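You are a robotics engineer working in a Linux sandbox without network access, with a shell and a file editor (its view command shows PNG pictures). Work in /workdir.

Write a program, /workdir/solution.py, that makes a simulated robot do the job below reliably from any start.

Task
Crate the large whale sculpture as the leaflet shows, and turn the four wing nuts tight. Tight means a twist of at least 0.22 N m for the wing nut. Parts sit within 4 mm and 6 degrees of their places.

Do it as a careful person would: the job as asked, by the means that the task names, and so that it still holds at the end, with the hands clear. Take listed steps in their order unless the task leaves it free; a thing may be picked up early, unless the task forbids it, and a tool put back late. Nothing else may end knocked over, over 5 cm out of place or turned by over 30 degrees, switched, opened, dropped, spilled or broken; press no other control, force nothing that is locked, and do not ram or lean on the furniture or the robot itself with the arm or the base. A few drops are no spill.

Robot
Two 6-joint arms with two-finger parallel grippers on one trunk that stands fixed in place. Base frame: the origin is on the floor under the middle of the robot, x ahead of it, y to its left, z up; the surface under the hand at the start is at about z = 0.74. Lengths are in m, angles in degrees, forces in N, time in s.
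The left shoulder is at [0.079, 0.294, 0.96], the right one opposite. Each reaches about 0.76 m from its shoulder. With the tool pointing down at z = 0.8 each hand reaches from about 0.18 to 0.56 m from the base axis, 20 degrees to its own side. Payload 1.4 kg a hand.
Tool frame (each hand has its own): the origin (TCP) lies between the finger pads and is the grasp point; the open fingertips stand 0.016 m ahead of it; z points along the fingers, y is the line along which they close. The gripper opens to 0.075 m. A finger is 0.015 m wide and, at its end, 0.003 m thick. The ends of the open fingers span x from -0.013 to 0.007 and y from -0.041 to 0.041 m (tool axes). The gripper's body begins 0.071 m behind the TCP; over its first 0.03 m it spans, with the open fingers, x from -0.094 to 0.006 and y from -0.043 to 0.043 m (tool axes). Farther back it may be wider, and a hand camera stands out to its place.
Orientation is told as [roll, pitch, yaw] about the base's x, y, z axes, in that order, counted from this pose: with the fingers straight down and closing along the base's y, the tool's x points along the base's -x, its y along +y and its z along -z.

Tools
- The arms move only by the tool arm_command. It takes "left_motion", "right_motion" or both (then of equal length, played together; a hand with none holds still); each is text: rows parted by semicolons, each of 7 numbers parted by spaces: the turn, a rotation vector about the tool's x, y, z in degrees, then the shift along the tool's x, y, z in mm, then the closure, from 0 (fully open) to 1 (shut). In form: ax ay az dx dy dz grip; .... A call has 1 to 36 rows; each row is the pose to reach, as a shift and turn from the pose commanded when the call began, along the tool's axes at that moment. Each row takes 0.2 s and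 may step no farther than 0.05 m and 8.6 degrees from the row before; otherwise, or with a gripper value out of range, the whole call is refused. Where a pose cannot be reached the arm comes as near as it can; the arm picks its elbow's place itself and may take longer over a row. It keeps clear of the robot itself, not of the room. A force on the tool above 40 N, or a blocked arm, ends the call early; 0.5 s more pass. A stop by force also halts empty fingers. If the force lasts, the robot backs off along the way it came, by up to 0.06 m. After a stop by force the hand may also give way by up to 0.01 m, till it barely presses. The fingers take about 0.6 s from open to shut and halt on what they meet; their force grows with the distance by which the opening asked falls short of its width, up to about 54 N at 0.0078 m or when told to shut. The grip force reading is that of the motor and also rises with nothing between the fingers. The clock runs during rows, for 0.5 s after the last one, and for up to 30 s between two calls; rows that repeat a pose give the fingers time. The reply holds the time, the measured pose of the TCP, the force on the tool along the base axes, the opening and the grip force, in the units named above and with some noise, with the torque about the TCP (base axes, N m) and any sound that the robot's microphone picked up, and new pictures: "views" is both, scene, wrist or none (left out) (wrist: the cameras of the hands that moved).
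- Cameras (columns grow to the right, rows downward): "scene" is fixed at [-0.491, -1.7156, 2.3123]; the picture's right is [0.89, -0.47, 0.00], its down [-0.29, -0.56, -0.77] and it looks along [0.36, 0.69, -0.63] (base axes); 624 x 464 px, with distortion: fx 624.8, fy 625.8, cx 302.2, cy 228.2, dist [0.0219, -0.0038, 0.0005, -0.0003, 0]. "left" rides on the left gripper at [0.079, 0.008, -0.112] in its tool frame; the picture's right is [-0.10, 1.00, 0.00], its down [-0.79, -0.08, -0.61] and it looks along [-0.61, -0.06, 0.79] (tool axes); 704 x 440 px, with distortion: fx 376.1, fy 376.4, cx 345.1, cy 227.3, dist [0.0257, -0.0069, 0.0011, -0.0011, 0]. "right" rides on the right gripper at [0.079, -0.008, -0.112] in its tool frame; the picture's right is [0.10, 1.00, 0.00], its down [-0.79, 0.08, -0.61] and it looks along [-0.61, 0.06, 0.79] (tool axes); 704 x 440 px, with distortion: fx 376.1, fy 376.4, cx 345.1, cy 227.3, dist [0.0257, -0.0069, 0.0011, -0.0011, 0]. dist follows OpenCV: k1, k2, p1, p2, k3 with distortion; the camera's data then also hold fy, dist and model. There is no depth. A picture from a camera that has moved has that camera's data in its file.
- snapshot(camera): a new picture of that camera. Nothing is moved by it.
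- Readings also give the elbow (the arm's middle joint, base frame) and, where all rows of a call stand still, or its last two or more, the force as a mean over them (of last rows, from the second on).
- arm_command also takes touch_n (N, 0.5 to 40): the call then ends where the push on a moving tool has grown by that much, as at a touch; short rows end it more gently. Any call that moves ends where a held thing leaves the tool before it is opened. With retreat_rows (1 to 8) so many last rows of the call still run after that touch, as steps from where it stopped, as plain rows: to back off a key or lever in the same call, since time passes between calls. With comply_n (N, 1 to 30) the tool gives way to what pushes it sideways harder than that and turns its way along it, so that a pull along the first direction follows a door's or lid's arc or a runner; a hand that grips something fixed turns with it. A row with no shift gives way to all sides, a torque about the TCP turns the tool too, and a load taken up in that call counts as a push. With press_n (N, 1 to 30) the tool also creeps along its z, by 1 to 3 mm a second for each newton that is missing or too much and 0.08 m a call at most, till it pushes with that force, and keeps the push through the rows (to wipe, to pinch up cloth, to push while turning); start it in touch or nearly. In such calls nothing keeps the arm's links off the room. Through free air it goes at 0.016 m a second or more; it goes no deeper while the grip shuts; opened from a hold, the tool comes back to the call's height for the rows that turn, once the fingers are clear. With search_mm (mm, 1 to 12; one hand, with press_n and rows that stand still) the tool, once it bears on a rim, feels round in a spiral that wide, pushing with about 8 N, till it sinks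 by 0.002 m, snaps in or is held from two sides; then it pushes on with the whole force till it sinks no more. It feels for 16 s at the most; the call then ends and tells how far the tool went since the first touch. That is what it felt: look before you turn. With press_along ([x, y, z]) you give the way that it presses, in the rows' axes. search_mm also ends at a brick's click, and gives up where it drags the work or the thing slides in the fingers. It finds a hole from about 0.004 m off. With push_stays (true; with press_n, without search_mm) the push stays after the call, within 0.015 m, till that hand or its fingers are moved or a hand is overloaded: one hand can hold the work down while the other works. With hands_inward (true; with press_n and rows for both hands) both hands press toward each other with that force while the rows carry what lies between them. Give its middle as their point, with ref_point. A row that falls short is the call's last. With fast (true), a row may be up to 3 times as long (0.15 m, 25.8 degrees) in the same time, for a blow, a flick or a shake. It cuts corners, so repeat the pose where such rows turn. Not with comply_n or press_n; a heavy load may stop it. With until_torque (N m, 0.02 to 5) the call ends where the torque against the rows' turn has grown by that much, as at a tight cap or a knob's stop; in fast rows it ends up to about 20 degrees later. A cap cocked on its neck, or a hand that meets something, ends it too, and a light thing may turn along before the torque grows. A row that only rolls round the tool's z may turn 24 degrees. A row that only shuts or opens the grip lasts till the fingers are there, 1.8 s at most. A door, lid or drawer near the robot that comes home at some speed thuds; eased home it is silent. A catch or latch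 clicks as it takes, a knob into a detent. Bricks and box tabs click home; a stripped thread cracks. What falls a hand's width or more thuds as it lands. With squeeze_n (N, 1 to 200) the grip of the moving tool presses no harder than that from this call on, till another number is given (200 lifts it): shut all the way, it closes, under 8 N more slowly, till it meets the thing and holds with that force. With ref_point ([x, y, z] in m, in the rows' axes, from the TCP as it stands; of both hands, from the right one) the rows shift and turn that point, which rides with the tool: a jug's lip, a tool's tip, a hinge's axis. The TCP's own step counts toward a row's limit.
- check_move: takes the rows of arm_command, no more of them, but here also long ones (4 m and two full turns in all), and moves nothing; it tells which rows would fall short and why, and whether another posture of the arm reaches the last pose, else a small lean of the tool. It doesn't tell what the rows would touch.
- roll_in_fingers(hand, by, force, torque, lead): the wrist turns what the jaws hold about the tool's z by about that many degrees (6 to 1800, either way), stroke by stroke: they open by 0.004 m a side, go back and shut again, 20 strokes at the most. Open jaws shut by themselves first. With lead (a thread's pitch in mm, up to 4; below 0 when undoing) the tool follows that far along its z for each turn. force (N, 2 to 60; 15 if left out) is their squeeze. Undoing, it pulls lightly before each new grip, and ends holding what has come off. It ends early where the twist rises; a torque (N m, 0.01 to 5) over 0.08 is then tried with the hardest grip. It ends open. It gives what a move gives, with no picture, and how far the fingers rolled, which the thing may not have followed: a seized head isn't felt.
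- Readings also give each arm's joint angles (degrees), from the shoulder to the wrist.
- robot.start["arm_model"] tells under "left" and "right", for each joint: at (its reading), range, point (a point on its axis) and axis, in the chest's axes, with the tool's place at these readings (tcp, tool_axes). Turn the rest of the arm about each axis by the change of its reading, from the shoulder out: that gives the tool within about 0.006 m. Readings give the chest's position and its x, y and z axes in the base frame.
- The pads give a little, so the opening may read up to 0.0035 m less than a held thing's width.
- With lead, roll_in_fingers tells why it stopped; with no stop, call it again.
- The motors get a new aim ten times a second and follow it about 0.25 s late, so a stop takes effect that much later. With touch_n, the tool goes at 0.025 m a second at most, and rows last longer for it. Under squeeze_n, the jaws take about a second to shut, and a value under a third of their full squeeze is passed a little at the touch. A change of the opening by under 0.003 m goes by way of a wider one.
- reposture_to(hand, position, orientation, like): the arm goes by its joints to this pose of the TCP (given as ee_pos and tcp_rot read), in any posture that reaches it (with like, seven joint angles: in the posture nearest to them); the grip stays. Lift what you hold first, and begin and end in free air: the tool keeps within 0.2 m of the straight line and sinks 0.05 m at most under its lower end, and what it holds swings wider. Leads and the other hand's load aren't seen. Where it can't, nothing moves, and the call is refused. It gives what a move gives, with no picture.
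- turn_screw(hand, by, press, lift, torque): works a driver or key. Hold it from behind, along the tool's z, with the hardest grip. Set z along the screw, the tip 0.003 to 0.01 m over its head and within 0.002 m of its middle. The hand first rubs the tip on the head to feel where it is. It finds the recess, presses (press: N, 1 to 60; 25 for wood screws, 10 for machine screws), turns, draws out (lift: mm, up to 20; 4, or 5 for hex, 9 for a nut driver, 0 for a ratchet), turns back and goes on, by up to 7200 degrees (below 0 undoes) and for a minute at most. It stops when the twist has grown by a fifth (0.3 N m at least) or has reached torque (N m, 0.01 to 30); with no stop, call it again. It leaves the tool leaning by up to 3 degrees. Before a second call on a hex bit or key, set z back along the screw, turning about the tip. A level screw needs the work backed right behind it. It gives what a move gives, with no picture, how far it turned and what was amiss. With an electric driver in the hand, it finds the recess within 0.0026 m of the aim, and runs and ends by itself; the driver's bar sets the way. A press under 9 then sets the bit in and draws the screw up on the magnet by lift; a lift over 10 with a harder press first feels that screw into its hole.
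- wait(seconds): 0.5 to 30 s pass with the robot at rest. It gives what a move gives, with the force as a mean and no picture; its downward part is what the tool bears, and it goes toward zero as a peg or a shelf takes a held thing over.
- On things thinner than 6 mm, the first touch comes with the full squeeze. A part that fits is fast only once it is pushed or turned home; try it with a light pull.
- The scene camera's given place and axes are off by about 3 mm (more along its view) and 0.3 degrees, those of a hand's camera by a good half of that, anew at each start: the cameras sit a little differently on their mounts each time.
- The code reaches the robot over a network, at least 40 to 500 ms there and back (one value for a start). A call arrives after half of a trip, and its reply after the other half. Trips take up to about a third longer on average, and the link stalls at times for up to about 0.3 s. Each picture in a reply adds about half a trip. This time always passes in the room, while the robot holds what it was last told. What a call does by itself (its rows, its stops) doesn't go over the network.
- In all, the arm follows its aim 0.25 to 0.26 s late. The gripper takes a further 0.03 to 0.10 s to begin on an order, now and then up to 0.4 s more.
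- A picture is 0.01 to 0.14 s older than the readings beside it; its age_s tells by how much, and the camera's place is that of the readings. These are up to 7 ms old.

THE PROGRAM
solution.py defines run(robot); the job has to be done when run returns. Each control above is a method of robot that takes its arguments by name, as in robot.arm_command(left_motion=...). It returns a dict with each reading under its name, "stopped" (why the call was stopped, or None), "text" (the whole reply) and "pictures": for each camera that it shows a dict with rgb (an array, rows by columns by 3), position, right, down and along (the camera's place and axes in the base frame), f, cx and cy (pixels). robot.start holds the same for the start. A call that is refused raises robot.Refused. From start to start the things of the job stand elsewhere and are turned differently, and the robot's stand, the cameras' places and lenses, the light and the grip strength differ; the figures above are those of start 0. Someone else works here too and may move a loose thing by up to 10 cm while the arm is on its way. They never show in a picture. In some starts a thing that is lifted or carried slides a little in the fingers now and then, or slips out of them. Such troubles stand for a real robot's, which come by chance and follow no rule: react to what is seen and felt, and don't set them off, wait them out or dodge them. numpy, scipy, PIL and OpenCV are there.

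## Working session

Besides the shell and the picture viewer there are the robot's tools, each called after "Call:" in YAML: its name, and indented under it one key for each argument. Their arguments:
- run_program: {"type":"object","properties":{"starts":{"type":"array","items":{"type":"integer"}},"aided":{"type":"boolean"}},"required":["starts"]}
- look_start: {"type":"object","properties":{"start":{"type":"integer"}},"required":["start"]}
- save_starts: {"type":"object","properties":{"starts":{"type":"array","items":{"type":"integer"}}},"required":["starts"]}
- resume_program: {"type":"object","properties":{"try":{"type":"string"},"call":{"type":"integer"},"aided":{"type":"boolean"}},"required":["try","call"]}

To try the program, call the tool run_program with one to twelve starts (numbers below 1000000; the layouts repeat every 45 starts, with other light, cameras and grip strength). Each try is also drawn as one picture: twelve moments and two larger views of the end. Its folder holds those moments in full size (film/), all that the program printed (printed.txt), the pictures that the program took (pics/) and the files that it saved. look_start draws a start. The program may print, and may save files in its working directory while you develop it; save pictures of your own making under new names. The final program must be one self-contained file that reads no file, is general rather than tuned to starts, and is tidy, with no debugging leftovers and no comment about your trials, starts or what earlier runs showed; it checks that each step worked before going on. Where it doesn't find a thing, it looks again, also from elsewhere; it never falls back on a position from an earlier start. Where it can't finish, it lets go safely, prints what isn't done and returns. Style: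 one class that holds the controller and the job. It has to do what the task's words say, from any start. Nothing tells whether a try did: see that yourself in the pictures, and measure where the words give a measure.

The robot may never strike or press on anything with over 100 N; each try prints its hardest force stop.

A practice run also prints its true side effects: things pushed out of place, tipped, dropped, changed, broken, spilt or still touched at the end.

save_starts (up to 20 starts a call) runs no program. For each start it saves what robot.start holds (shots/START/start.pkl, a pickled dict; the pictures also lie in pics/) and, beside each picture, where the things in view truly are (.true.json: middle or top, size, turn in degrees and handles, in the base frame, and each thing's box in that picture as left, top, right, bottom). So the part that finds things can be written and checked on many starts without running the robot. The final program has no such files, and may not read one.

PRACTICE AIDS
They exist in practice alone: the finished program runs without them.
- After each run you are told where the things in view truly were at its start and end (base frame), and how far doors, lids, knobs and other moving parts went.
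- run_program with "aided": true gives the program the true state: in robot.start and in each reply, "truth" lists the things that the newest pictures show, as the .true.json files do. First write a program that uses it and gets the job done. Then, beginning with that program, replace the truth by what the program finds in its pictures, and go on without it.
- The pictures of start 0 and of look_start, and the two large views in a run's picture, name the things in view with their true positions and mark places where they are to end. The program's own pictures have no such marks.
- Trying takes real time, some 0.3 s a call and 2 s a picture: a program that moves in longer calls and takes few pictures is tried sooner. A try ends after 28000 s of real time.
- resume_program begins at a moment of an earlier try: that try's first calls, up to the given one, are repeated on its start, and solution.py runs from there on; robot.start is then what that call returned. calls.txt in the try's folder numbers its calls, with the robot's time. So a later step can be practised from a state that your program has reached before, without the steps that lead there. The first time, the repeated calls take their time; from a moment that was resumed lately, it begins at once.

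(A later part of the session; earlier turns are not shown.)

```bash
cd /workdir; sed -n 1,360p src/g_job.py
```

```text
# ---------------------------------------------------------------- the controller and the job

BENCH = np.array([[-260, -600], [268, 580]]) * MM       # where the loose parts may lie
OPEN = 0.075
STANDOFF = 0.035                                        # how far back along the fingers a grasp begins
PLAY = 0.011                                            # how much wider than a part the fingers come to it
PARKED = np.radians([-8, -22, 106, 78, 90, 0])


class Crater:
    def __init__(self, robot):
        self.robot, self.kit, self.room, self.stand = robot, make_kit(), room_shape(), stand_shape()
        self.steps = make_steps(self.kit)
        self.arms = [Record(name=name, side=side, at=k * ARM_STATES, balls=hand_balls(side), q=None, play=np.zeros(6),
                            sag=np.zeros(6), grip=0.0, held=None, mat=None, lookouts=lookouts(side))
                     for k, (name, side) in enumerate((("left", -1), ("right", 1)))]
        self.left, self.right = self.arms
        self.x = np.tile(np.concatenate([mean for mean, _ in ERRORS]), 2)
        self.P = np.diag(np.tile(np.concatenate([sd for _, sd in ERRORS]), 2) ** 2)
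        for axis, (where, doubt) in enumerate(((0.46, 0.07), (-0.07, 0.08), (0.74 - TABLE * MM, 0.004))):
            both = [arm.at + ROOT.start + axis for arm in self.arms]
            self.x[both] = -where
            self.P[np.ix_(both, both)] += doubt ** 2
        self.things = []
        self.base = self.add_thing(self.kit.base, pose(), np.zeros((6, 6)))
        self.read(robot.start)
        for arm in self.arms:
            arm.aim = chain(arm.side, arm.q)[6]
            self.find_mount(arm, robot.start["pictures"][arm.name])

    # ------------------------------------------------------------ readings and the filter

    def call(self, control, **arguments):
        reply = getattr(self.robot, control)(**arguments)
        self.read(reply)
        return reply

    def read(self, reply):
        """Takes in the readings; the joint angles are rounded, so the tool's pose is used to refine them."""
        for arm in self.arms:
            q = np.radians(np.delete(reply[arm.name + "_joint angles"], 2))
            R = Rotation.from_euler("xyz", reply[arm.name + "_tcp_rot"], degrees=True).as_matrix() * (-1, 1, -1)
            frames = chain(arm.side, q)
            weights = np.repeat([1 / (0.05 * MM), 1 / (0.03 * DEG)], 3)
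            A = np.vstack([jacobian(arm.side, frames) * weights[:, None], np.eye(6) * weights[3]])
            miss = offset(frames[6], pose(reply[arm.name + "_ee_pos"], R)) * weights
            q = q + np.linalg.lstsq(A, np.r_[miss, np.zeros(6)], rcond=None)[0]
            if arm.q is not None:
                self.note_motion(arm, q - arm.q)
            arm.q, arm.width = q, reply[arm.name + "_gripper_width"]
            arm.force = np.array(reply.get(arm.name + "_mean force", reply[arm.name + "_wrist_force"]))
            arm.torque = np.array(reply[arm.name + "_torque"])

    def note_motion(self, arm, step):
        """The joints' play is taken up against the motion, and what held only for the last posture fades."""
        step = np.where(np.abs(step) > 0.06 * DEG, step, 0)
        arm.play = np.clip(arm.play - step / (0.3 * DEG), -1, 1)
        keep, local = np.exp(-norm(step) / (40 * DEG)), np.arange(LOCAL.start, LOCAL.stop) + arm.at
        self.x[local] *= keep
        self.P[local] *= keep
        self.P[:, local] *= keep
        self.P[local, local] += (1 - keep ** 2) * ERRORS[1][1] ** 2

    def add_thing(self, part, T, cov):
        thing = Record(part=part, at=len(self.P), arm=None, seat=None, lost=False)
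        self.P = np.pad(self.P, (0, 6))
        self.things.append(thing)
        self.reset(thing, T, cov)
        return thing

    def reset(self, thing, T, cov, arm=None):
        """Forgets what was known of the thing's pose; T is in the tool's frame if an arm holds it."""
        own = slice(thing.at, thing.at + 6)
        self.P[own], self.P[:, own] = 0, 0
        self.P[own, own] = cov
        thing.T, thing.arm = T, arm

    def joint_errors(self, arm, q):
        """How far the joints are from their readings, and what each of the filter's terms adds to that."""
        torque = weight_torques(arm.side, chain(arm.side, q), arm.held.part.weight if arm.held else 0.0)
        terms = np.stack(np.broadcast_arrays(1.0, 1.0, arm.play, torque, np.tanh(torque / 0.05)), -2)
        return (terms * self.x[arm.at:arm.at + ROOT.start].reshape(5, 6)).sum(-2), terms

    def root(self, arm):
        errors = self.x[arm.at:][ROOT]
        return shifted(swung(pose(), errors[3:], shoulder(arm.side)), errors[:3])

    def frames(self, arm, q=None):
        """The true frames of the arm's joints and of its tool at the readings q."""
        q = arm.q if q is None else q
        root = self.root(arm)
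        frames = [root @ F for F in chain(arm.side, q + self.joint_errors(arm, q)[0])]
        return frames[:6] + [nudge(frames[6], self.x[arm.at:][TOOL])]

    def tool(self, arm, q=None):
        return self.frames(arm, q)[6]

    def readings_for(self, arm, T):
        """The readings at which the tool is truly at T; not finite where it cannot get there."""
        q = joints_for(arm.side, inv(self.root(arm)) @ T @ inv(nudge(pose(), self.x[arm.at:][TOOL])))
        return q - self.joint_errors(arm, q)[0]

    def tool_jacobian(self, arm):
        """How the filter's state nudges the tool, in its own axes."""
        frames, H = self.frames(arm), np.zeros((6, len(self.P)))
        own = H[:, arm.at:arm.at + ARM_STATES]
        own[:, :ROOT.start] = np.tile(jacobian(arm.side, frames), 5) * self.joint_errors(arm, arm.q)[1].ravel()
        own[:, ROOT] = adjoint(inv(frames[6]) @ pose(frames[0][:3, 3]))
        own[:, TOOL] = np.eye(6)
        return H

    def where(self, thing):
        return self.tool(thing.arm) @ thing.T if thing.arm else thing.T

    def sight_jacobian(self, arm, thing):
        """How the filter's state nudges the thing as the arm's camera sees it, in the thing's axes."""
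        H = np.zeros((6, len(self.P)))
        H[:, thing.at:thing.at + 6] = np.eye(6)
        if thing.arm is not arm:
            H -= adjoint(inv(self.where(thing)) @ self.tool(arm)) @ self.tool_jacobian(arm)
            if thing.arm:
                H += adjoint(inv(thing.T)) @ self.tool_jacobian(thing.arm)
        return H

    def update(self, H, S, step, info):
        """The Kalman update for a sighting whose nudge had the covariance S and came out as step."""
        gain = np.linalg.solve(S, H @ self.P).T
        change = gain @ step
        self.P = self.P - gain @ (S - np.linalg.inv(np.linalg.inv(S) + info)) @ gain.T
        self.P = (self.P + self.P.T) / 2
        self.x = self.x + change[:len(self.x)]
        for thing in self.things:
            thing.T = nudge(thing.T, change[thing.at:thing.at + 6])

    # ------------------------------------------------------------ seeing

    def find_mount(self, arm, picture):
        """Finds where the camera sits on the hand from the open fingers in its picture."""
        u, _, v = np.linalg.svd(np.c_[picture["right"], picture["down"], picture["along"]])
        view, shape, doubt = make_view(picture), fingertip_shape(), spread(2.2, 0.01)
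        view.T = inv(arm.aim) @ pose(picture["position"], u @ v)
        start = climb(lambda tries, blur: self.support([view], shape, tries, blur), pose(), doubt, (6, 4, 2, 1))[0]
        fit = fit_shape([view], shape, pose(), doubt, (), (4, 3, 2), start)
        arm.mount = view.T = inv(fit.T) @ view.T if fit.share > 0.7 else view.T
        arm.lens = Record(f=view.f, c=view.c, dist=view.dist, free=view.free & 1 - silhouette(view, finger_bodies(0), 12))

    def picture(self, arm):
        """A new view from the arm's camera, with the robot's own parts masked."""
        for _ in range(4):
            before = np.array([a.q for a in self.arms])
            reply = self.call("arm_command", views="wrist", **{arm.name + "_motion": f"0 0 0 0 0 0 {arm.grip:.3f}"})
            if np.abs([a.q for a in self.arms] - before).max() < 0.2 * DEG:
                break
        view = make_view(reply["pictures"][arm.name])
        view.arm = arm
        view.T = self.tool(arm) @ arm.mount
        bodies = [apply(self.tool(arm), corners) for corners in finger_bodies(arm.width)]
        view.free &= 1 - silhouette(view, bodies, 5)
        other = self.other(arm)
        middles, radii = self.balls(other, other.q, other.width)
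        cube = np.array([(x, y, z) for x in (-1, 1) for y in (-1, 1) for z in (-1, 1)]) * 0.85
        view.free &= 1 - silhouette(view, middles[:, None] + radii[:, None, None] * cube, 6)
        return view

    def other(self, arm):
        return self.right if arm is self.left else self.left

    def scenery(self, *but):
        return [(t.part.shape, self.where(t)) for t in self.things if not any(t is b for b in but)]

    def track(self, view, thing, least=0.6, start=None):
        """Fits a thing to the newest view; if enough of its edges are there, the filter learns from it."""
        arm, shape = view.arm, thing.part.shape
        view.T = self.tool(arm) @ arm.mount
        T, others, H = self.where(thing), self.scenery(thing), self.sight_jacobian(arm, thing)
        S = H @ self.P @ H.T + spread(0.08, 0.03)
        points, tangents = visible_edges(view, shape, T, others)
        if len(points) < 12:
            return Record(found=False, share=0.0, seen=0.0)
        J = pixel_jacobian(view, points, trace(view, points, tangents, T)[1], T)
        doubt = np.sqrt(((J @ S) * J).sum(1).mean())
        fits = [fit_shape([view], shape, T, S, others, (5, 3, 2, 2) if doubt > 1 else (3, 2, 2), start)]
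        if start is None and fits[0].share < 0.92:
            cov = 4 * S + spread(0.3, 0.03)
            sizes, ways = np.linalg.eigh(np.linalg.cholesky(cov).T @ J.T @ J @ np.linalg.cholesky(cov) / len(J))
            ways = (np.linalg.cholesky(cov) @ ways / np.sqrt(np.maximum(sizes, 1))).T[-3:]
            starts = [nudge(T, way * pixels_off) for way in ways for pixels_off in (3, -3)]
            mask = view.free & 1 - self.cover(view, thing)
            blurs = [blur for blur in (8, 4, 2) if blur < 3 * max(doubt, 0.7)] + [1]
            starts.append(climb(lambda tries, blur: self.support([view], shape, tries, blur, [mask]), T, cov, blurs)[0])
            fits += [fit_shape([view], shape, T, cov, others, (3, 2, 2), start) for start in starts]
        for fit in fits:
            fit.step = offset(T, fit.T)
            fit.surprise = fit.step @ np.linalg.solve(S, fit.step)
        fit = max(fits, key=lambda f: f.share - 0.001 * f.surprise)
        fit.found = fit.share > least + 0.002 * fit.surprise and fit.seen > 10
        if fit.found:
            if fit.surprise > 25:
                self.doubt(arm, thing, fit.surprise / 12)
                return self.track(view, thing, least, fit.T)
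            info = fit.info * min(1.0, (100 / fit.seen) ** 0.5) * fit.share ** 6
            self.update(H, S, fit.step, info @ np.linalg.inv(np.eye(6) + spread(0.05, 0.02) @ info))
        return fit

    def doubt(self, arm, thing, factor):
        """Widens the filter's doubt about an arm and a thing after a sighting that it did not expect."""
        scale = np.ones(len(self.P))
        scale[arm.at:arm.at + ARM_STATES] = scale[thing.at:thing.at + 6] = factor ** 0.5
        self.P = self.P * np.outer(scale, scale)

    def cover(self, view, thing):
        """The mask of the things that are nearer to the camera than this one, or stand on it."""
        eye = view.T[:3, 3]
        far = np.inf if thing is self.base else norm(apply(self.where(thing), thing.part.shape.middle) - eye)
        bodies = [apply(T, corners) for shape, T in self.scenery(thing, self.base) for corners in shape.corners]
        return silhouette(view, [body for body in bodies if norm(body.mean(0) - eye) < far])

    @staticmethod
    def support(views, shape, tries, blur, masks=None):
        """How well the views bear out the shape's edges at each of the poses in tries."""
        found = [edge_support(v, shape, tries, blur, masks and masks[k]) for k, v in enumerate(views)]
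        strength, number = np.sum(found, 0)
        return strength / (number + 0.25)

    def colours(self, view):
        """Masks of the bench's green mat and of the parts' colours, judged against the mat's own tint."""
        if not hasattr(view, "masks"):
            red, blue, light = tints(view)
            green = (red < -0.04) & (blue < 0.06) & (light > 3.6) & (view.free > 0)
            if green.sum() > 20000 or view.arm.mat is None:
                view.arm.mat = [np.median(image[green]) for image in (red, blue, light)]
            red, blue, light = red - view.arm.mat[0], blue - view.arm.mat[1], light - view.arm.mat[2]
            masks = dict(mat=(red < 0.09) & (blue < 0.1) & (light > -1.0) & (light < 0.5),
                         wood=(red > 0.14) & (blue < 0.1) & (red < 0.95), red=red > 0.62,
                         grey=(red > 0.08) & (red < 0.5) & (blue > -0.08 + 0.2 * red))
            view.masks = {name: mask.astype(np.uint8) & view.free for name, mask in masks.items()}
            view.masks["mat"] = cv2.erode(view.masks["mat"], np.ones((5, 5), np.uint8))
        return view.masks

    def detect(self, views, part, rests, area, count=1, but=(), level=TABLE * MM):
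        """Searches the views for parts of one kind that rest in the area and are not yet known; the best come first."""
        shape, others = part.shape, self.scenery(*but)
        pitch = float(np.clip(norm(shape.half) / 12, 3.5 * MM, 7 * MM))
        bodies = [apply(P, corners) for s, P in others for corners in s.corners if level < 0 or s is not self.kit.base.shape]
        blank = [view.free & 1 - silhouette(view, bodies, 1) for view in views]
        tries = []
        for rest in rests:
            reach = norm(apply(rest, np.vstack(shape.corners))[:, :2]).max()
            period = part.period if rest is part.rests[0] else 2 * np.pi
            yaws = np.arange(0, period, np.clip(1.5 * pitch / reach, 3 * DEG, 15 * DEG))
            tries.append(self.plausible(views, blank, part, grid(area, pitch, level), about(2, yaws) @ rest))
        tries = np.concatenate(tries)
        scores = np.zeros((len(views), len(tries)))
        for k, (view, mask) in enumerate(zip(views, blank)):
            own = self.colour_votes([view], [mask], part, apply(tries, shape.core[:10]))[0] > 0.45
            if own.any():
                strength, number = edge_support(view, shape, tries[own], 3, mask, 60)
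                scores[k, own] = (strength - 0.3 * number) / (number + 0.3)
        total, found = (np.maximum(scores, 0) ** 2).sum(0), []
        for _ in range(4 * count + 6 if len(tries) else 0):
            best = total.argmax()
            if total[best] < 0.01 or sum(fit.share > 0.85 for fit in found) >= count:
                break
            T, k = tries[best], scores[:, best].argmax()
            total[norm(offset(T, tries) / np.repeat([2.5 * pitch, 0.5], 3)) < 1] = 0
            fit = self.rate(views, blank, part, self.refine(views[k], part, T, pitch, others, blank[k]), others)
            rivals = [f for f in found if distance(shape, apply(inv(f.T) @ fit.T, shape.core)).min() < 1 * MM]
            if fit.share > 0.78 and fit.merit > max([8] + [f.merit for f in rivals]):
                found = [f for f in found if not any(f is rival for rival in rivals)] + [fit]
                if fit.share > 0.85:
                    total[distance(shape, apply(inv(fit.T) @ tries, shape.core[:8])).min(1) < 4 * MM] = 0
        return sorted(found, key=lambda f: -f.merit)[:count]

    def colour_votes(self, views, blank, part, points):
        """For sets of points within a part: the best share of its colour in any view, and the worst share of mat."""
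        votes = []
        for view, mask in zip(views, blank):
            at = cells(view, project(view, points))
            masks = self.colours(view)
            votes.append([(masks[part.colour][at] & mask[at]).mean(-1), masks["mat"][at].mean(-1)])
        return np.max(votes, 0)

    def plausible(self, views, blank, part, places, turns):
        """The poses, of all turns at all places, at which the pictures show the part's colour."""
        core = apply(turns, part.shape.core)
        central = core[0, np.argmin(norm(core[0, :, :2]))] * EZ
        ring = central + np.c_[circle(0.25 * part.shape.half[:2].min(), n=5), np.zeros(5)]
        coloured, mat = self.colour_votes(views, blank, part, places[:, None] + ring)
        places = places[(coloured > 0.1) & (mat < 0.7)]
        tries = []
        for T, points in zip(turns, core):
            left = places
            for count, least, most in ((5, 0.3, 0.5), (16, 0.5, 0.26)):
                coloured, mat = self.colour_votes(views, blank, part, left[:, None] + points[:count])
                left = left[(coloured > least) & (mat < most)]
            tries.append(shifted(T, left))
        return np.concatenate(tries)

    def refine(self, view, part, T, pitch, others, mask):
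        """Fits a rough find to a view."""
        shape = part.shape
        swing = min(pitch / norm(shape.half[:2]) / DEG, 12)
        cov = spread(np.array([pitch / MM, pitch / MM, 1.0]), np.array([0.3, 0.3, swing]), T[:3, :3].T)
        start = climb(lambda tries, blur: self.support([view], shape, tries, blur, [mask]), T, cov, (2, 1), 120)[0]
        return fit_shape([view], shape, T, 2 * cov, others, (3, 2, 2), start).T

    def rate(self, views, blank, part, T, others):
        """Weighs what all views say for the pose T and for those that look nearly like it, and gives the best."""
        shape, cov, fits = part.shape, spread(2.2, 0.7), []
        for view, mask in zip(views, blank):
            if len(visible_edges(view, shape, T, others)[0]) > 25:
                start = climb(lambda tries, blur: self.support([view], shape, tries, blur, [mask]), T, cov, (3, 1), 100)[0]
                near = max((fit_shape([view], shape, T, cov, others, (3, 2), s) for s in (start, T)), key=lambda f: f.share)
                fits.append([fit_shape([view], shape, near.T @ guise, cov, others, (2,)) for guise in part.guises])
        if not fits:
            return Record(T=T, merit=0.0, share=0.0, lead=0.0)
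        seen, share = np.moveaxis([[(f.seen, f.share) for f in row] for row in fits], -1, 0)
        merits = (seen * (share - 0.6)).sum(0)
        k = merits.argmax()
        weights = seen[:, k] * share[:, k] ** 6 + 1e-9
        T = T @ part.guises[k]
        T = nudge(T, weights @ offset(T, np.array([row[k].T for row in fits])) / weights.sum())
        return Record(T=T, merit=merits[k], share=seen[:, k] @ share[:, k] / (seen[:, k].sum() + 1),
                      lead=merits[k] - np.delete(merits, k).max(initial=0))

    @staticmethod
    def resting(T, shift_mm, turn_deg):
        """The covariance of a thing that rests on something level."""
        return spread(np.array([shift_mm, shift_mm, 0.4]), np.array([0.25, 0.25, turn_deg]), T[:3, :3].T)

    def find_base(self, view):
        """Searches one view for the base while the arm's errors are still unknown."""
        shape, H = self.kit.base.shape, self.sight_jacobian(view.arm, self.base)
        S = H @ self.P @ H.T + spread(1, 0.1)
        tries = nudge(pose(), np.random.default_rng(0).standard_normal((30000, 6)) @ np.linalg.cholesky(S).T * 1.1)
        coloured, mat = self.colour_votes([view], [view.free], self.kit.base, apply(tries, PLATE_POINTS))
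        tries = tries[(coloured > 0.35) & (mat < 0.15)]
        if not len(tries):
            return False
        scores = self.support([view], shape, tries, 8)
        near = np.linalg.inv(np.linalg.inv(S) + np.linalg.inv(spread(np.array([8, 8, 15]), np.array([3, 3, 3]))))
        fits = []
        for _ in range(10):
            T = tries[scores.argmax()]
            scores[norm(tries[:, :2, 3] - T[:2, 3]) < 12 * MM] = 0
            start = climb(lambda tries, blur: self.support([view], shape, tries, blur), T, near, (6, 4, 3, 2))[0]
            fits.append(fit_shape([view], shape, pose(), S, (), (6, 4, 3, 2, 2), start))
        best = max(fits, key=lambda f: f.share * f.seen / (f.seen + 100))
        return best.seen > 200 and self.track(view, self.base, 0.6, best.T).found

    # ------------------------------------------------------------ keeping clear

    def balls(self, arm, q, width, held=False):
        """Balls that cover the hand and forearm at the readings q, with points on what the hand holds."""
        frames = self.frames(arm, q)
        local, radii = spread_hand(arm.balls, width)
        if held and arm.held:
            shape = arm.held.part.shape
```

```bash
cd /workdir; sed -n 361,700p src/g_job.py
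```

```text
            skin = np.vstack([*shape.corners, shape.edges[::3, :3]])
            local, radii = np.vstack([local, apply(arm.held.T, skin)]), np.r_[radii, np.zeros(len(skin))]
        middles, more = arm_balls(arm.side, frames)
        return np.concatenate([apply(frames[6], local), middles], -2), np.r_[radii, more]

    def clearance(self, arm, q, width, scenery, held=False, beside=None):
        """The least gap, up to 40 mm, between the arm and anything else, for each posture in q.
        beside holds the postures of the other arm to reckon with, if not its present one."""
        middles, radii = self.balls(arm, q, width, held)
        gaps = gaps_to([(self.room, pose()), (self.stand, self.root(arm)), *scenery], middles, radii, 40 * MM)
        gaps = np.minimum(gaps, middles[..., 2] - TABLE * MM - radii + 1 * MM).min(-1)
        other = self.other(arm)
        others, sizes = self.balls(other, np.atleast_2d(other.q if beside is None else beside), other.width, True)
        mine, its = (radii > 7 * MM) | (radii < 2 * MM), (sizes > 7 * MM) | (sizes < 2 * MM)
        apart = cdist(others[:, its].reshape(-1, 3), middles[..., mine, :].reshape(-1, 3)) - np.tile(sizes[its], len(others))[:, None]
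        return np.minimum(gaps, (apart.min(0).reshape(*gaps.shape, -1) - radii[mine]).min(-1) - 20 * MM)

    def obstacles(self, *but):
        return self.scenery(*but, *[a.held for a in self.arms if a.held])

    # ------------------------------------------------------------ moving

    def send(self, arm, aims, grip=None, **options):
        """Sends joint aims as rows. Returns why the motion was stopped, if it was."""
        arm.grip = arm.grip if grip is None else grip
        poses, before = chain(arm.side, np.array(aims))[6], arm.q
        while len(poses):
            steps = offset(arm.aim, poses[:36])
            turned = np.cumsum(norm(offset(np.concatenate([[arm.aim], poses[:len(steps) - 1]]), poses[:36])[:, 3:]))
            steps = steps[turned < 175 * DEG]
            rows = np.c_[steps[:, 3:] / DEG, steps[:, :3] / MM, np.full(len(steps), arm.grip)]
            text = ";".join(" ".join(f"{v:.3f}" for v in row) for row in rows)
            reply = self.call("arm_command", **{arm.name + "_motion": text}, **options)
            if reply["stopped"]:
                arm.aim = chain(arm.side, arm.q + arm.sag)[6]
                return reply["stopped"]
            arm.aim, poses = poses[len(steps) - 1], poses[len(steps):]
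        return None

    def aim_of(self, arm):
        return joints_for(arm.side, arm.aim)

    def follow(self, arm, path, pace=45 * MM, grip=None, hold=0, **options):
        """Goes along a path of readings, at most pace a row."""
        path = np.vstack([arm.q, path])
        poses = chain(arm.side, path)[6]
        steps = offset(poses[:-1], poses[1:])
        pace = np.broadcast_to(pace, len(path))[1:]
        turns = np.maximum(norm(steps[:, 3:]), np.abs(np.diff(path, axis=0)).max(1))
        time = np.r_[0, np.cumsum(np.maximum(norm(steps[:, :3]) / pace, turns / (pace / MM * 0.11 + 2) / DEG))]
        count = max(1, int(np.ceil(time[-1] + min(time[-1] // 2, 2))))
        marks = np.cumsum(np.minimum(np.minimum(np.arange(1, count + 1), np.arange(count, 0, -1)), 3))
        rows = np.stack([np.interp(marks / marks[-1] * time[-1], time, joint) for joint in path.T], 1)
        rows[-1] = path[-1]
        return self.drive(arm, rows, grip, hold, **options)

    def drive(self, arm, rows, grip=None, hold=0, push=None, **options):
        """Goes through readings, one a row, aiming ahead of each joint by what its friction holds it back.
        push holds the force and torque, about the TCP, that the hand is to bear on something with in each row."""
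        aims, first, way = [], arm.q, np.clip((self.aim_of(arm) - arm.q - arm.sag) / FRICTION, -1, 1)
        for last, q in zip([first, *rows], rows):
            way = np.where(np.abs(q - last) > 0.04 * DEG, np.sign(q - last), 0.7 * way if len(rows) == 1 else way)
            aims.append(q + arm.sag + FRICTION * way)
        if push is not None:
            for k, wrench in enumerate(np.broadcast_to(push, (len(rows), 6))):
                frames = self.frames(arm, rows[k])
                aims[k] = aims[k] + (wrench.reshape(2, 3) @ frames[6][:3, :3]).ravel() @ jacobian(arm.side, frames) / STIFFNESS
        stopped = self.send(arm, self.within_limits(arm, aims + aims[-1:] * hold), grip, **options)
        if push is None and not stopped:
            self.learn_sag(arm, np.where(np.abs(arm.q - first) > 0.15 * DEG, way, np.nan))
        return stopped

    def within_limits(self, arm, aims):
        """The aims, with more of them where a step would be too long for one row."""
        result, last = [], self.aim_of(arm)
        for q in aims:
            q = np.clip(q, LIMITS[0] - 1.5 * DEG, LIMITS[1] + 1.5 * DEG)
            step = offset(chain(arm.side, last)[6], chain(arm.side, q)[6])
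            count = int(max(norm(step[:3]) / (48 * MM), norm(step[3:]) / (8.3 * DEG))) + 1
            result += [last + (q - last) * (k + 1) / count for k in range(count)]
            last = q
        return result

    def learn_sag(self, arm, way):
        """What is left of the aim's lead beside friction is the load's doing."""
        lead = self.aim_of(arm) - arm.q
        moving = np.where(np.isnan(way), arm.sag, lead - FRICTION * np.nan_to_num(way))
        arm.sag = np.clip(arm.sag + 0.4 * (moving - arm.sag), lead - 1.5 * FRICTION, lead + 1.5 * FRICTION).clip(-1.5 * DEG, 1.5 * DEG)

    def line(self, arm, goal, start=None):
        """The readings along the straight way of the tool to a goal."""
        start = self.tool(arm) if start is None else start
        step = offset(start, goal)
        count = 2 + int(max(norm(step[:3]) / (8 * MM), norm(step[3:]) / (4 * DEG)))
        return self.readings_for(arm, nudge(start, np.outer(np.arange(1, count + 1) / count, step)))

    def slide(self, arm, goal, pace=15 * MM, **options):
        return self.follow(arm, self.line(arm, goal), pace, **options)

    def settle(self, arm, goal, within, point=(0, 0, 0), tries=5):
        """Corrects the tool till a point that rides with it is within so many metres of where it belongs."""
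        for attempt in range(tries + 1):
            miss = norm((apply(self.tool(arm), point) - apply(goal, point)) * (1, 1, 0.5))
            if miss < within or attempt == tries:
                return miss
            self.follow(arm, self.readings_for(arm, goal), 6 * MM)

    def set_opening(self, arm, width, **options):
        return self.send(arm, [self.aim_of(arm)], float(np.clip(1 - width / OPEN, 0, 1)), **options)

    def raised(self, arm, q):
        """Postures above and behind q through which the arm may come to it or leave it."""
        T, result = self.tool(arm, q), []
        inward = unit((self.frames(arm, q)[0][:3, 3] - T[:3, 3]) * (1, 1, 0))
        for height in (T[2, 3] + 0.05, T[2, 3] + 0.11, 0.27):
            tries = shifted(T, EZ * max(height - T[2, 3], 0.02) + np.outer(np.arange(-2, 12) * 0.02, inward))
            postures = self.readings_for(arm, tries)
            costs = strain(postures) + np.abs(np.arange(-2, 12)) * 0.15
            if np.isfinite(costs.min()):
                result.append(postures[costs.argmin()])
        return result

    def escape(self, arm, q, width, scenery):
        """Small steps from the readings q toward open space."""
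        ways = unit([(x, y, z) for x in (-1, 0, 1) for y in (-1, 0, 1) for z in (0, 1, 3) if x or y or z]) * 0.021
        path, gap = [q], self.clearance(arm, q, width, scenery, True)
        while gap < 25 * MM and len(path) < 7:
            tries = self.readings_for(arm, shifted(self.tool(arm, path[-1]), np.multiply.outer((1 / 3, 2 / 3, 1), ways)))
            gaps = self.clearance(arm, tries, width, scenery, True)
            usable = np.isfinite(strain(tries[-1])) & (gaps.min(0) > gap - 1 * MM)
            if not usable.any():
                break
            best = np.where(usable, gaps.mean(0) + 0.3 * ways[:, 2], -np.inf).argmax()
            path, gap = path + [tries[-1, best]], gaps[-1, best]
        return path

    def route(self, arm, goal, width):
        """The shortest of some ways through joint space that keeps clear, with the gap at each of its steps."""
        scenery, start = self.obstacles(), arm.q
        ends = self.tool(arm, np.array([start, goal]))[:, :3, 3]
        gaps_at_ends = self.clearance(arm, np.array([start, goal]), width, scenery, True)
        known = {}

        def leg(a, b):
            key = (a.tobytes(), b.tobytes())
            if key not in known:
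                count = 2 + int(max(np.abs(b - a).max() / (3 * DEG), norm(np.subtract(*self.tool(arm, np.array([a, b]))[:, :3, 3])) / 0.012))
                path = a + np.outer(np.arange(1, count + 1) / count, b - a)
                gaps = self.clearance(arm, path, width, scenery, True)
                away = norm(self.tool(arm, path)[:, None, :3, 3] - ends)
                wanted = np.minimum((gaps_at_ends - 3 * MM + 0.2 * away).min(1), 28 * MM)
                known[key] = (path, gaps, (gaps - wanted).min())
            return known[key]

        middles = [np.radians([a, 5, 75, 75, 90, a]) for a in (0, 30)]
        options = []
        for end in (start, goal):
            out = self.escape(arm, end, width, scenery)
            options.append([first + more for first in [[end]] + [out] * (len(out) > 1)
                            for more in [[]] + [[q] for q in self.raised(arm, first[-1])]])
        ways = [a + m + b[::-1] for a in options[0] for b in options[1] for m in [[]] + [[q] for q in middles]]
        ways.sort(key=lambda way: norm(np.diff(way, axis=0) * (1, 1, 1, 0.6, 0.5, 0.3)).sum() + 0.05 * len(way))
        best = None
        for way in ways:
            legs = []
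            for a, b in zip(way, way[1:]):
                legs.append(leg(a, b))
                if best and legs[-1][2] <= best[0]:
                    break
            else:
                best = (min(l[2] for l in legs), np.vstack([l[0] for l in legs]), np.concatenate([l[1] for l in legs]))
                if best[0] >= 0:
                    break
        if best[0] < 0 and best[2].min() < min(4 * MM, gaps_at_ends.min() - 3 * MM):
            raise RuntimeError("there is no clear way for the " + arm.name + " arm")
        return best[1], best[2]

    def make_room(self, arm, postures):
        """Parks the other arm if it is in the way of these postures."""
        near, parked = (self.clearance(arm, postures, OPEN, [], True, beside) for beside in (None, PARKED))
        if (near < np.minimum(parked, 15 * MM)).any():
            self.park(self.other(arm))

    def travel(self, arm, goal, width=None, hold=0):
        """Goes to the readings goal by a clear way, slowly where it is narrow."""
        if goal is not PARKED:
            self.make_room(arm, goal)
        try:
            path, gaps = self.route(arm, goal, max(arm.width, width or 0))
        except RuntimeError:
            if goal is PARKED or self.parked(self.other(arm)):
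                raise
            self.park(self.other(arm))
            path, gaps = self.route(arm, goal, max(arm.width, width or 0))
        grip = None if width is None else 1 - width / OPEN
        pace = np.clip(8 * MM + 1.1 * np.r_[gaps[0], gaps], 12 * MM, 45 * MM)
        stopped = self.follow(arm, path, pace, grip, hold)
        if stopped:
            raise RuntimeError(f"the {arm.name} arm was stopped on its way: {stopped}")

    @staticmethod
    def parked(arm):
        return np.abs(PARKED - arm.q).max() < 4 * DEG

    def park(self, arm):
        """Folds the arm out of the way at its own side."""
        if not self.parked(arm):
            self.travel(arm, PARKED)

    def vantage(self, arm, points, ranges, slant, beside=None):
        """The best posture, or None, from which the camera sees these points; slant gives the cost of each line of sight."""
        target, other = points.mean(0), self.other(arm)
        heading = np.arctan2(*(target - self.frames(arm)[0][:3, 3])[1::-1])
        turns = np.array([tool_turn(heading / DEG + yaw, tilt) for yaw in range(-105, 106, 15) for tilt in range(-20, 56, 10)])
        ray = arm.mount[:3, :3] @ unit([*((np.array((345, 95)) - arm.lens.c) / arm.lens.f), 1])
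        tries = np.concatenate([pose(target - turns @ (arm.mount[:3, 3] + r * ray), turns) for r in ranges])
        postures = np.vstack([arm.q, self.readings_for(arm, tries)])
        postures = postures[np.isfinite(strain(postures))]
        cameras = self.tool(arm, postures) @ arm.mount
        sights = target - cameras[:, :3, 3]
        costs = (strain(postures) + slant(unit(sights)) + 0.1 * norm(postures - arm.q) + 0.2 * (norm(postures - arm.q) > 0)
                 + 4 * np.maximum(norm(sights) - ranges[0], 0))
        shown = self.sight(arm, cameras, points) > 0
        order = np.argsort(costs + 4 * (1 - shown.mean(1)))[:120]
        order = order[self.clearance(arm, postures[order], 0.02, self.obstacles(), True, beside) > 25 * MM]
        middles, radii = self.balls(other, other.q if beside is None else np.atleast_2d(beside)[-1], other.width)
        for k in order:
            eye = cameras[k, :3, 3]
            rays = unit(points - eye)
            along = np.clip((middles - eye) @ rays.T, 0, norm(points - eye))
            shown[k] &= (norm(middles[:, None] - eye - along[..., None] * rays) > radii[:, None] + 3 * MM).all(0)
            for shape, T in self.obstacles():
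                shown[k] &= ~hidden(shape, apply(inv(T), eye), apply(inv(T), points))
        order = order[shown[order].any(1)]
        return postures[min(order, key=lambda k: costs[k] + 4 * (1 - shown[k].mean()))] if len(order) else None

    def look_at(self, arm, points, ranges):
        """Takes the camera to a good place above some points; the view, or None if there is no such place."""
        goal = self.vantage(arm, np.atleast_2d(points), ranges, lambda sights: 4 * (1 + sights[:, 2]), PARKED)
        if goal is None:
            return None
        self.park(self.other(arm))
        self.travel(arm, goal, None if arm.held else 0.0)
        return self.picture(arm)

    # ------------------------------------------------------------ finding things

    def scan(self, points, wishes):
        """Takes the view that shows the most of the points that are wished for, and lessens the wish for these."""
        options = []
        for arm in self.arms:
            cameras = self.tool(arm, arm.lookouts) @ arm.mount
            some = np.flatnonzero(wishes > 0.02 * wishes.max())[::1 + len(points) // 500]
            gains = self.sight(arm, cameras, points[some]) @ wishes[some]
            way = norm(arm.lookouts - arm.q) + 2.0 * (not self.parked(self.other(arm)))
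            options += [(gains[k] / (1 + 0.15 * way[k]), arm, arm.lookouts[k]) for k in np.argsort(-gains)[:60]]
        for _, arm, goal in sorted(options, key=lambda option: -option[0]):
            if self.clearance(arm, goal, 0.0, self.obstacles(), True, PARKED) > 30 * MM:
                self.park(self.other(arm))
                self.travel(arm, goal, None if arm.held else 0.0)
                view = self.picture(arm)
                self.track(view, self.base)
                view.T = self.tool(arm) @ arm.mount
                shown = np.minimum(2 * self.sight(arm, view.T, points), 1)
                for shape, T in self.scenery():
                    shown[hidden(shape, apply(inv(T), view.T[:3, 3]), apply(inv(T), points))] *= 0.4
                wishes *= 1 - 0.8 * shown
                return view
        raise RuntimeError("no arm can get to a place to look from")

    @staticmethod
    def sight(arm, cameras, points):
        """How well each camera pose shows each point past the shut fingers, from 0 to 1."""
        local = apply(inv(cameras), points)
        steep = (cameras[..., None, 2, 3] - points[:, 2]) / norm(local)
        inside = arm.lens.free[cells(arm.lens, pixels(arm.lens, local))] * (local[..., 2] > 0.05)
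        return inside * np.clip(0.36 / norm(local), 0, 1) ** 2 * steep ** 2

    def first_sight(self, arm):
        """Looks for the base, to learn the arm's errors."""
        for x, y, reach in ((0, 0, 0.45), (-0.06, -0.09, 0.45), (0.06, 0.09, 0.45), (0.08, -0.08, 0.35), (-0.08, 0.08, 0.35)):
            view = self.look_at(arm, (x, y, 0), (reach, reach + 0.05, reach - 0.05))
            if view and self.find_base(view):
                return
        raise RuntimeError("the " + arm.name + " hand's camera does not find the base")

    def survey(self):
        """Looks over the bench till all parts are found."""
        kit, points = self.kit, grid(BENCH, 15 * MM, TABLE * MM + 2 * MM)
        wishes = 1.0 * (distance(kit.base.shape, points) > 0)
        views = []
        for arm in self.arms:
            self.first_sight(arm)
        for looks in (9, 3, 3, 3, 3):
            views += [self.scan(points, wishes) for _ in range(looks)]
            mat = np.any([self.colours(view)["mat"][cells(view, project(view, points))] for view in views], 0)
            self.bench = np.percentile(points[mat, :2], (0.7, 99.3), 0)
            missing = self.identify(views)
            if not missing:
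                break
            inside = (np.clip(points[:, :2], *self.bench) == points[:, :2]).all(1)
            free = np.min([distance(shape, apply(inv(T), points)) for shape, T in self.scenery()], 0) > 5 * MM
            wishes = np.where(mat, 0.05, 1) * inside * free * (wishes + 0.05)
        else:
            raise RuntimeError("not found: " + ", ".join(missing))
        for name, (filled, empty) in kit.racks.items():
            rack = self.of_kind(filled)[0]
            rack.part = empty
            for place in rack_places():
                self.add_thing(getattr(kit, name), rack.T @ place, self.resting(rack.T, 3, 1))

    def identify(self, views):
        """Searches the views for the parts that are not yet known, the large ones first; names those still missing."""
        kit = self.kit
        wanted = [(kit.racks["long"][0], 1), (kit.racks["short"][0], 1), (kit.lid, 1), (kit.whale, 1), (kit.post, 4),
                  (kit.cradle, 2), (kit.nut, 4)]
        for part, count in wanted:
            for rests in (part.rests[:1], part.rests[1:]):
                missing = count - len(self.of_kind(part))
                for fit in self.detect(views, part, rests, self.bench, missing) if missing and rests else ():
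                    self.add_thing(part, fit.T, self.resting(fit.T, 3, 2))
        return [part.name for part, count in wanted if len(self.of_kind(part)) < count]

    def of_kind(self, part):
        return [thing for thing in self.things if thing.part is part]
```

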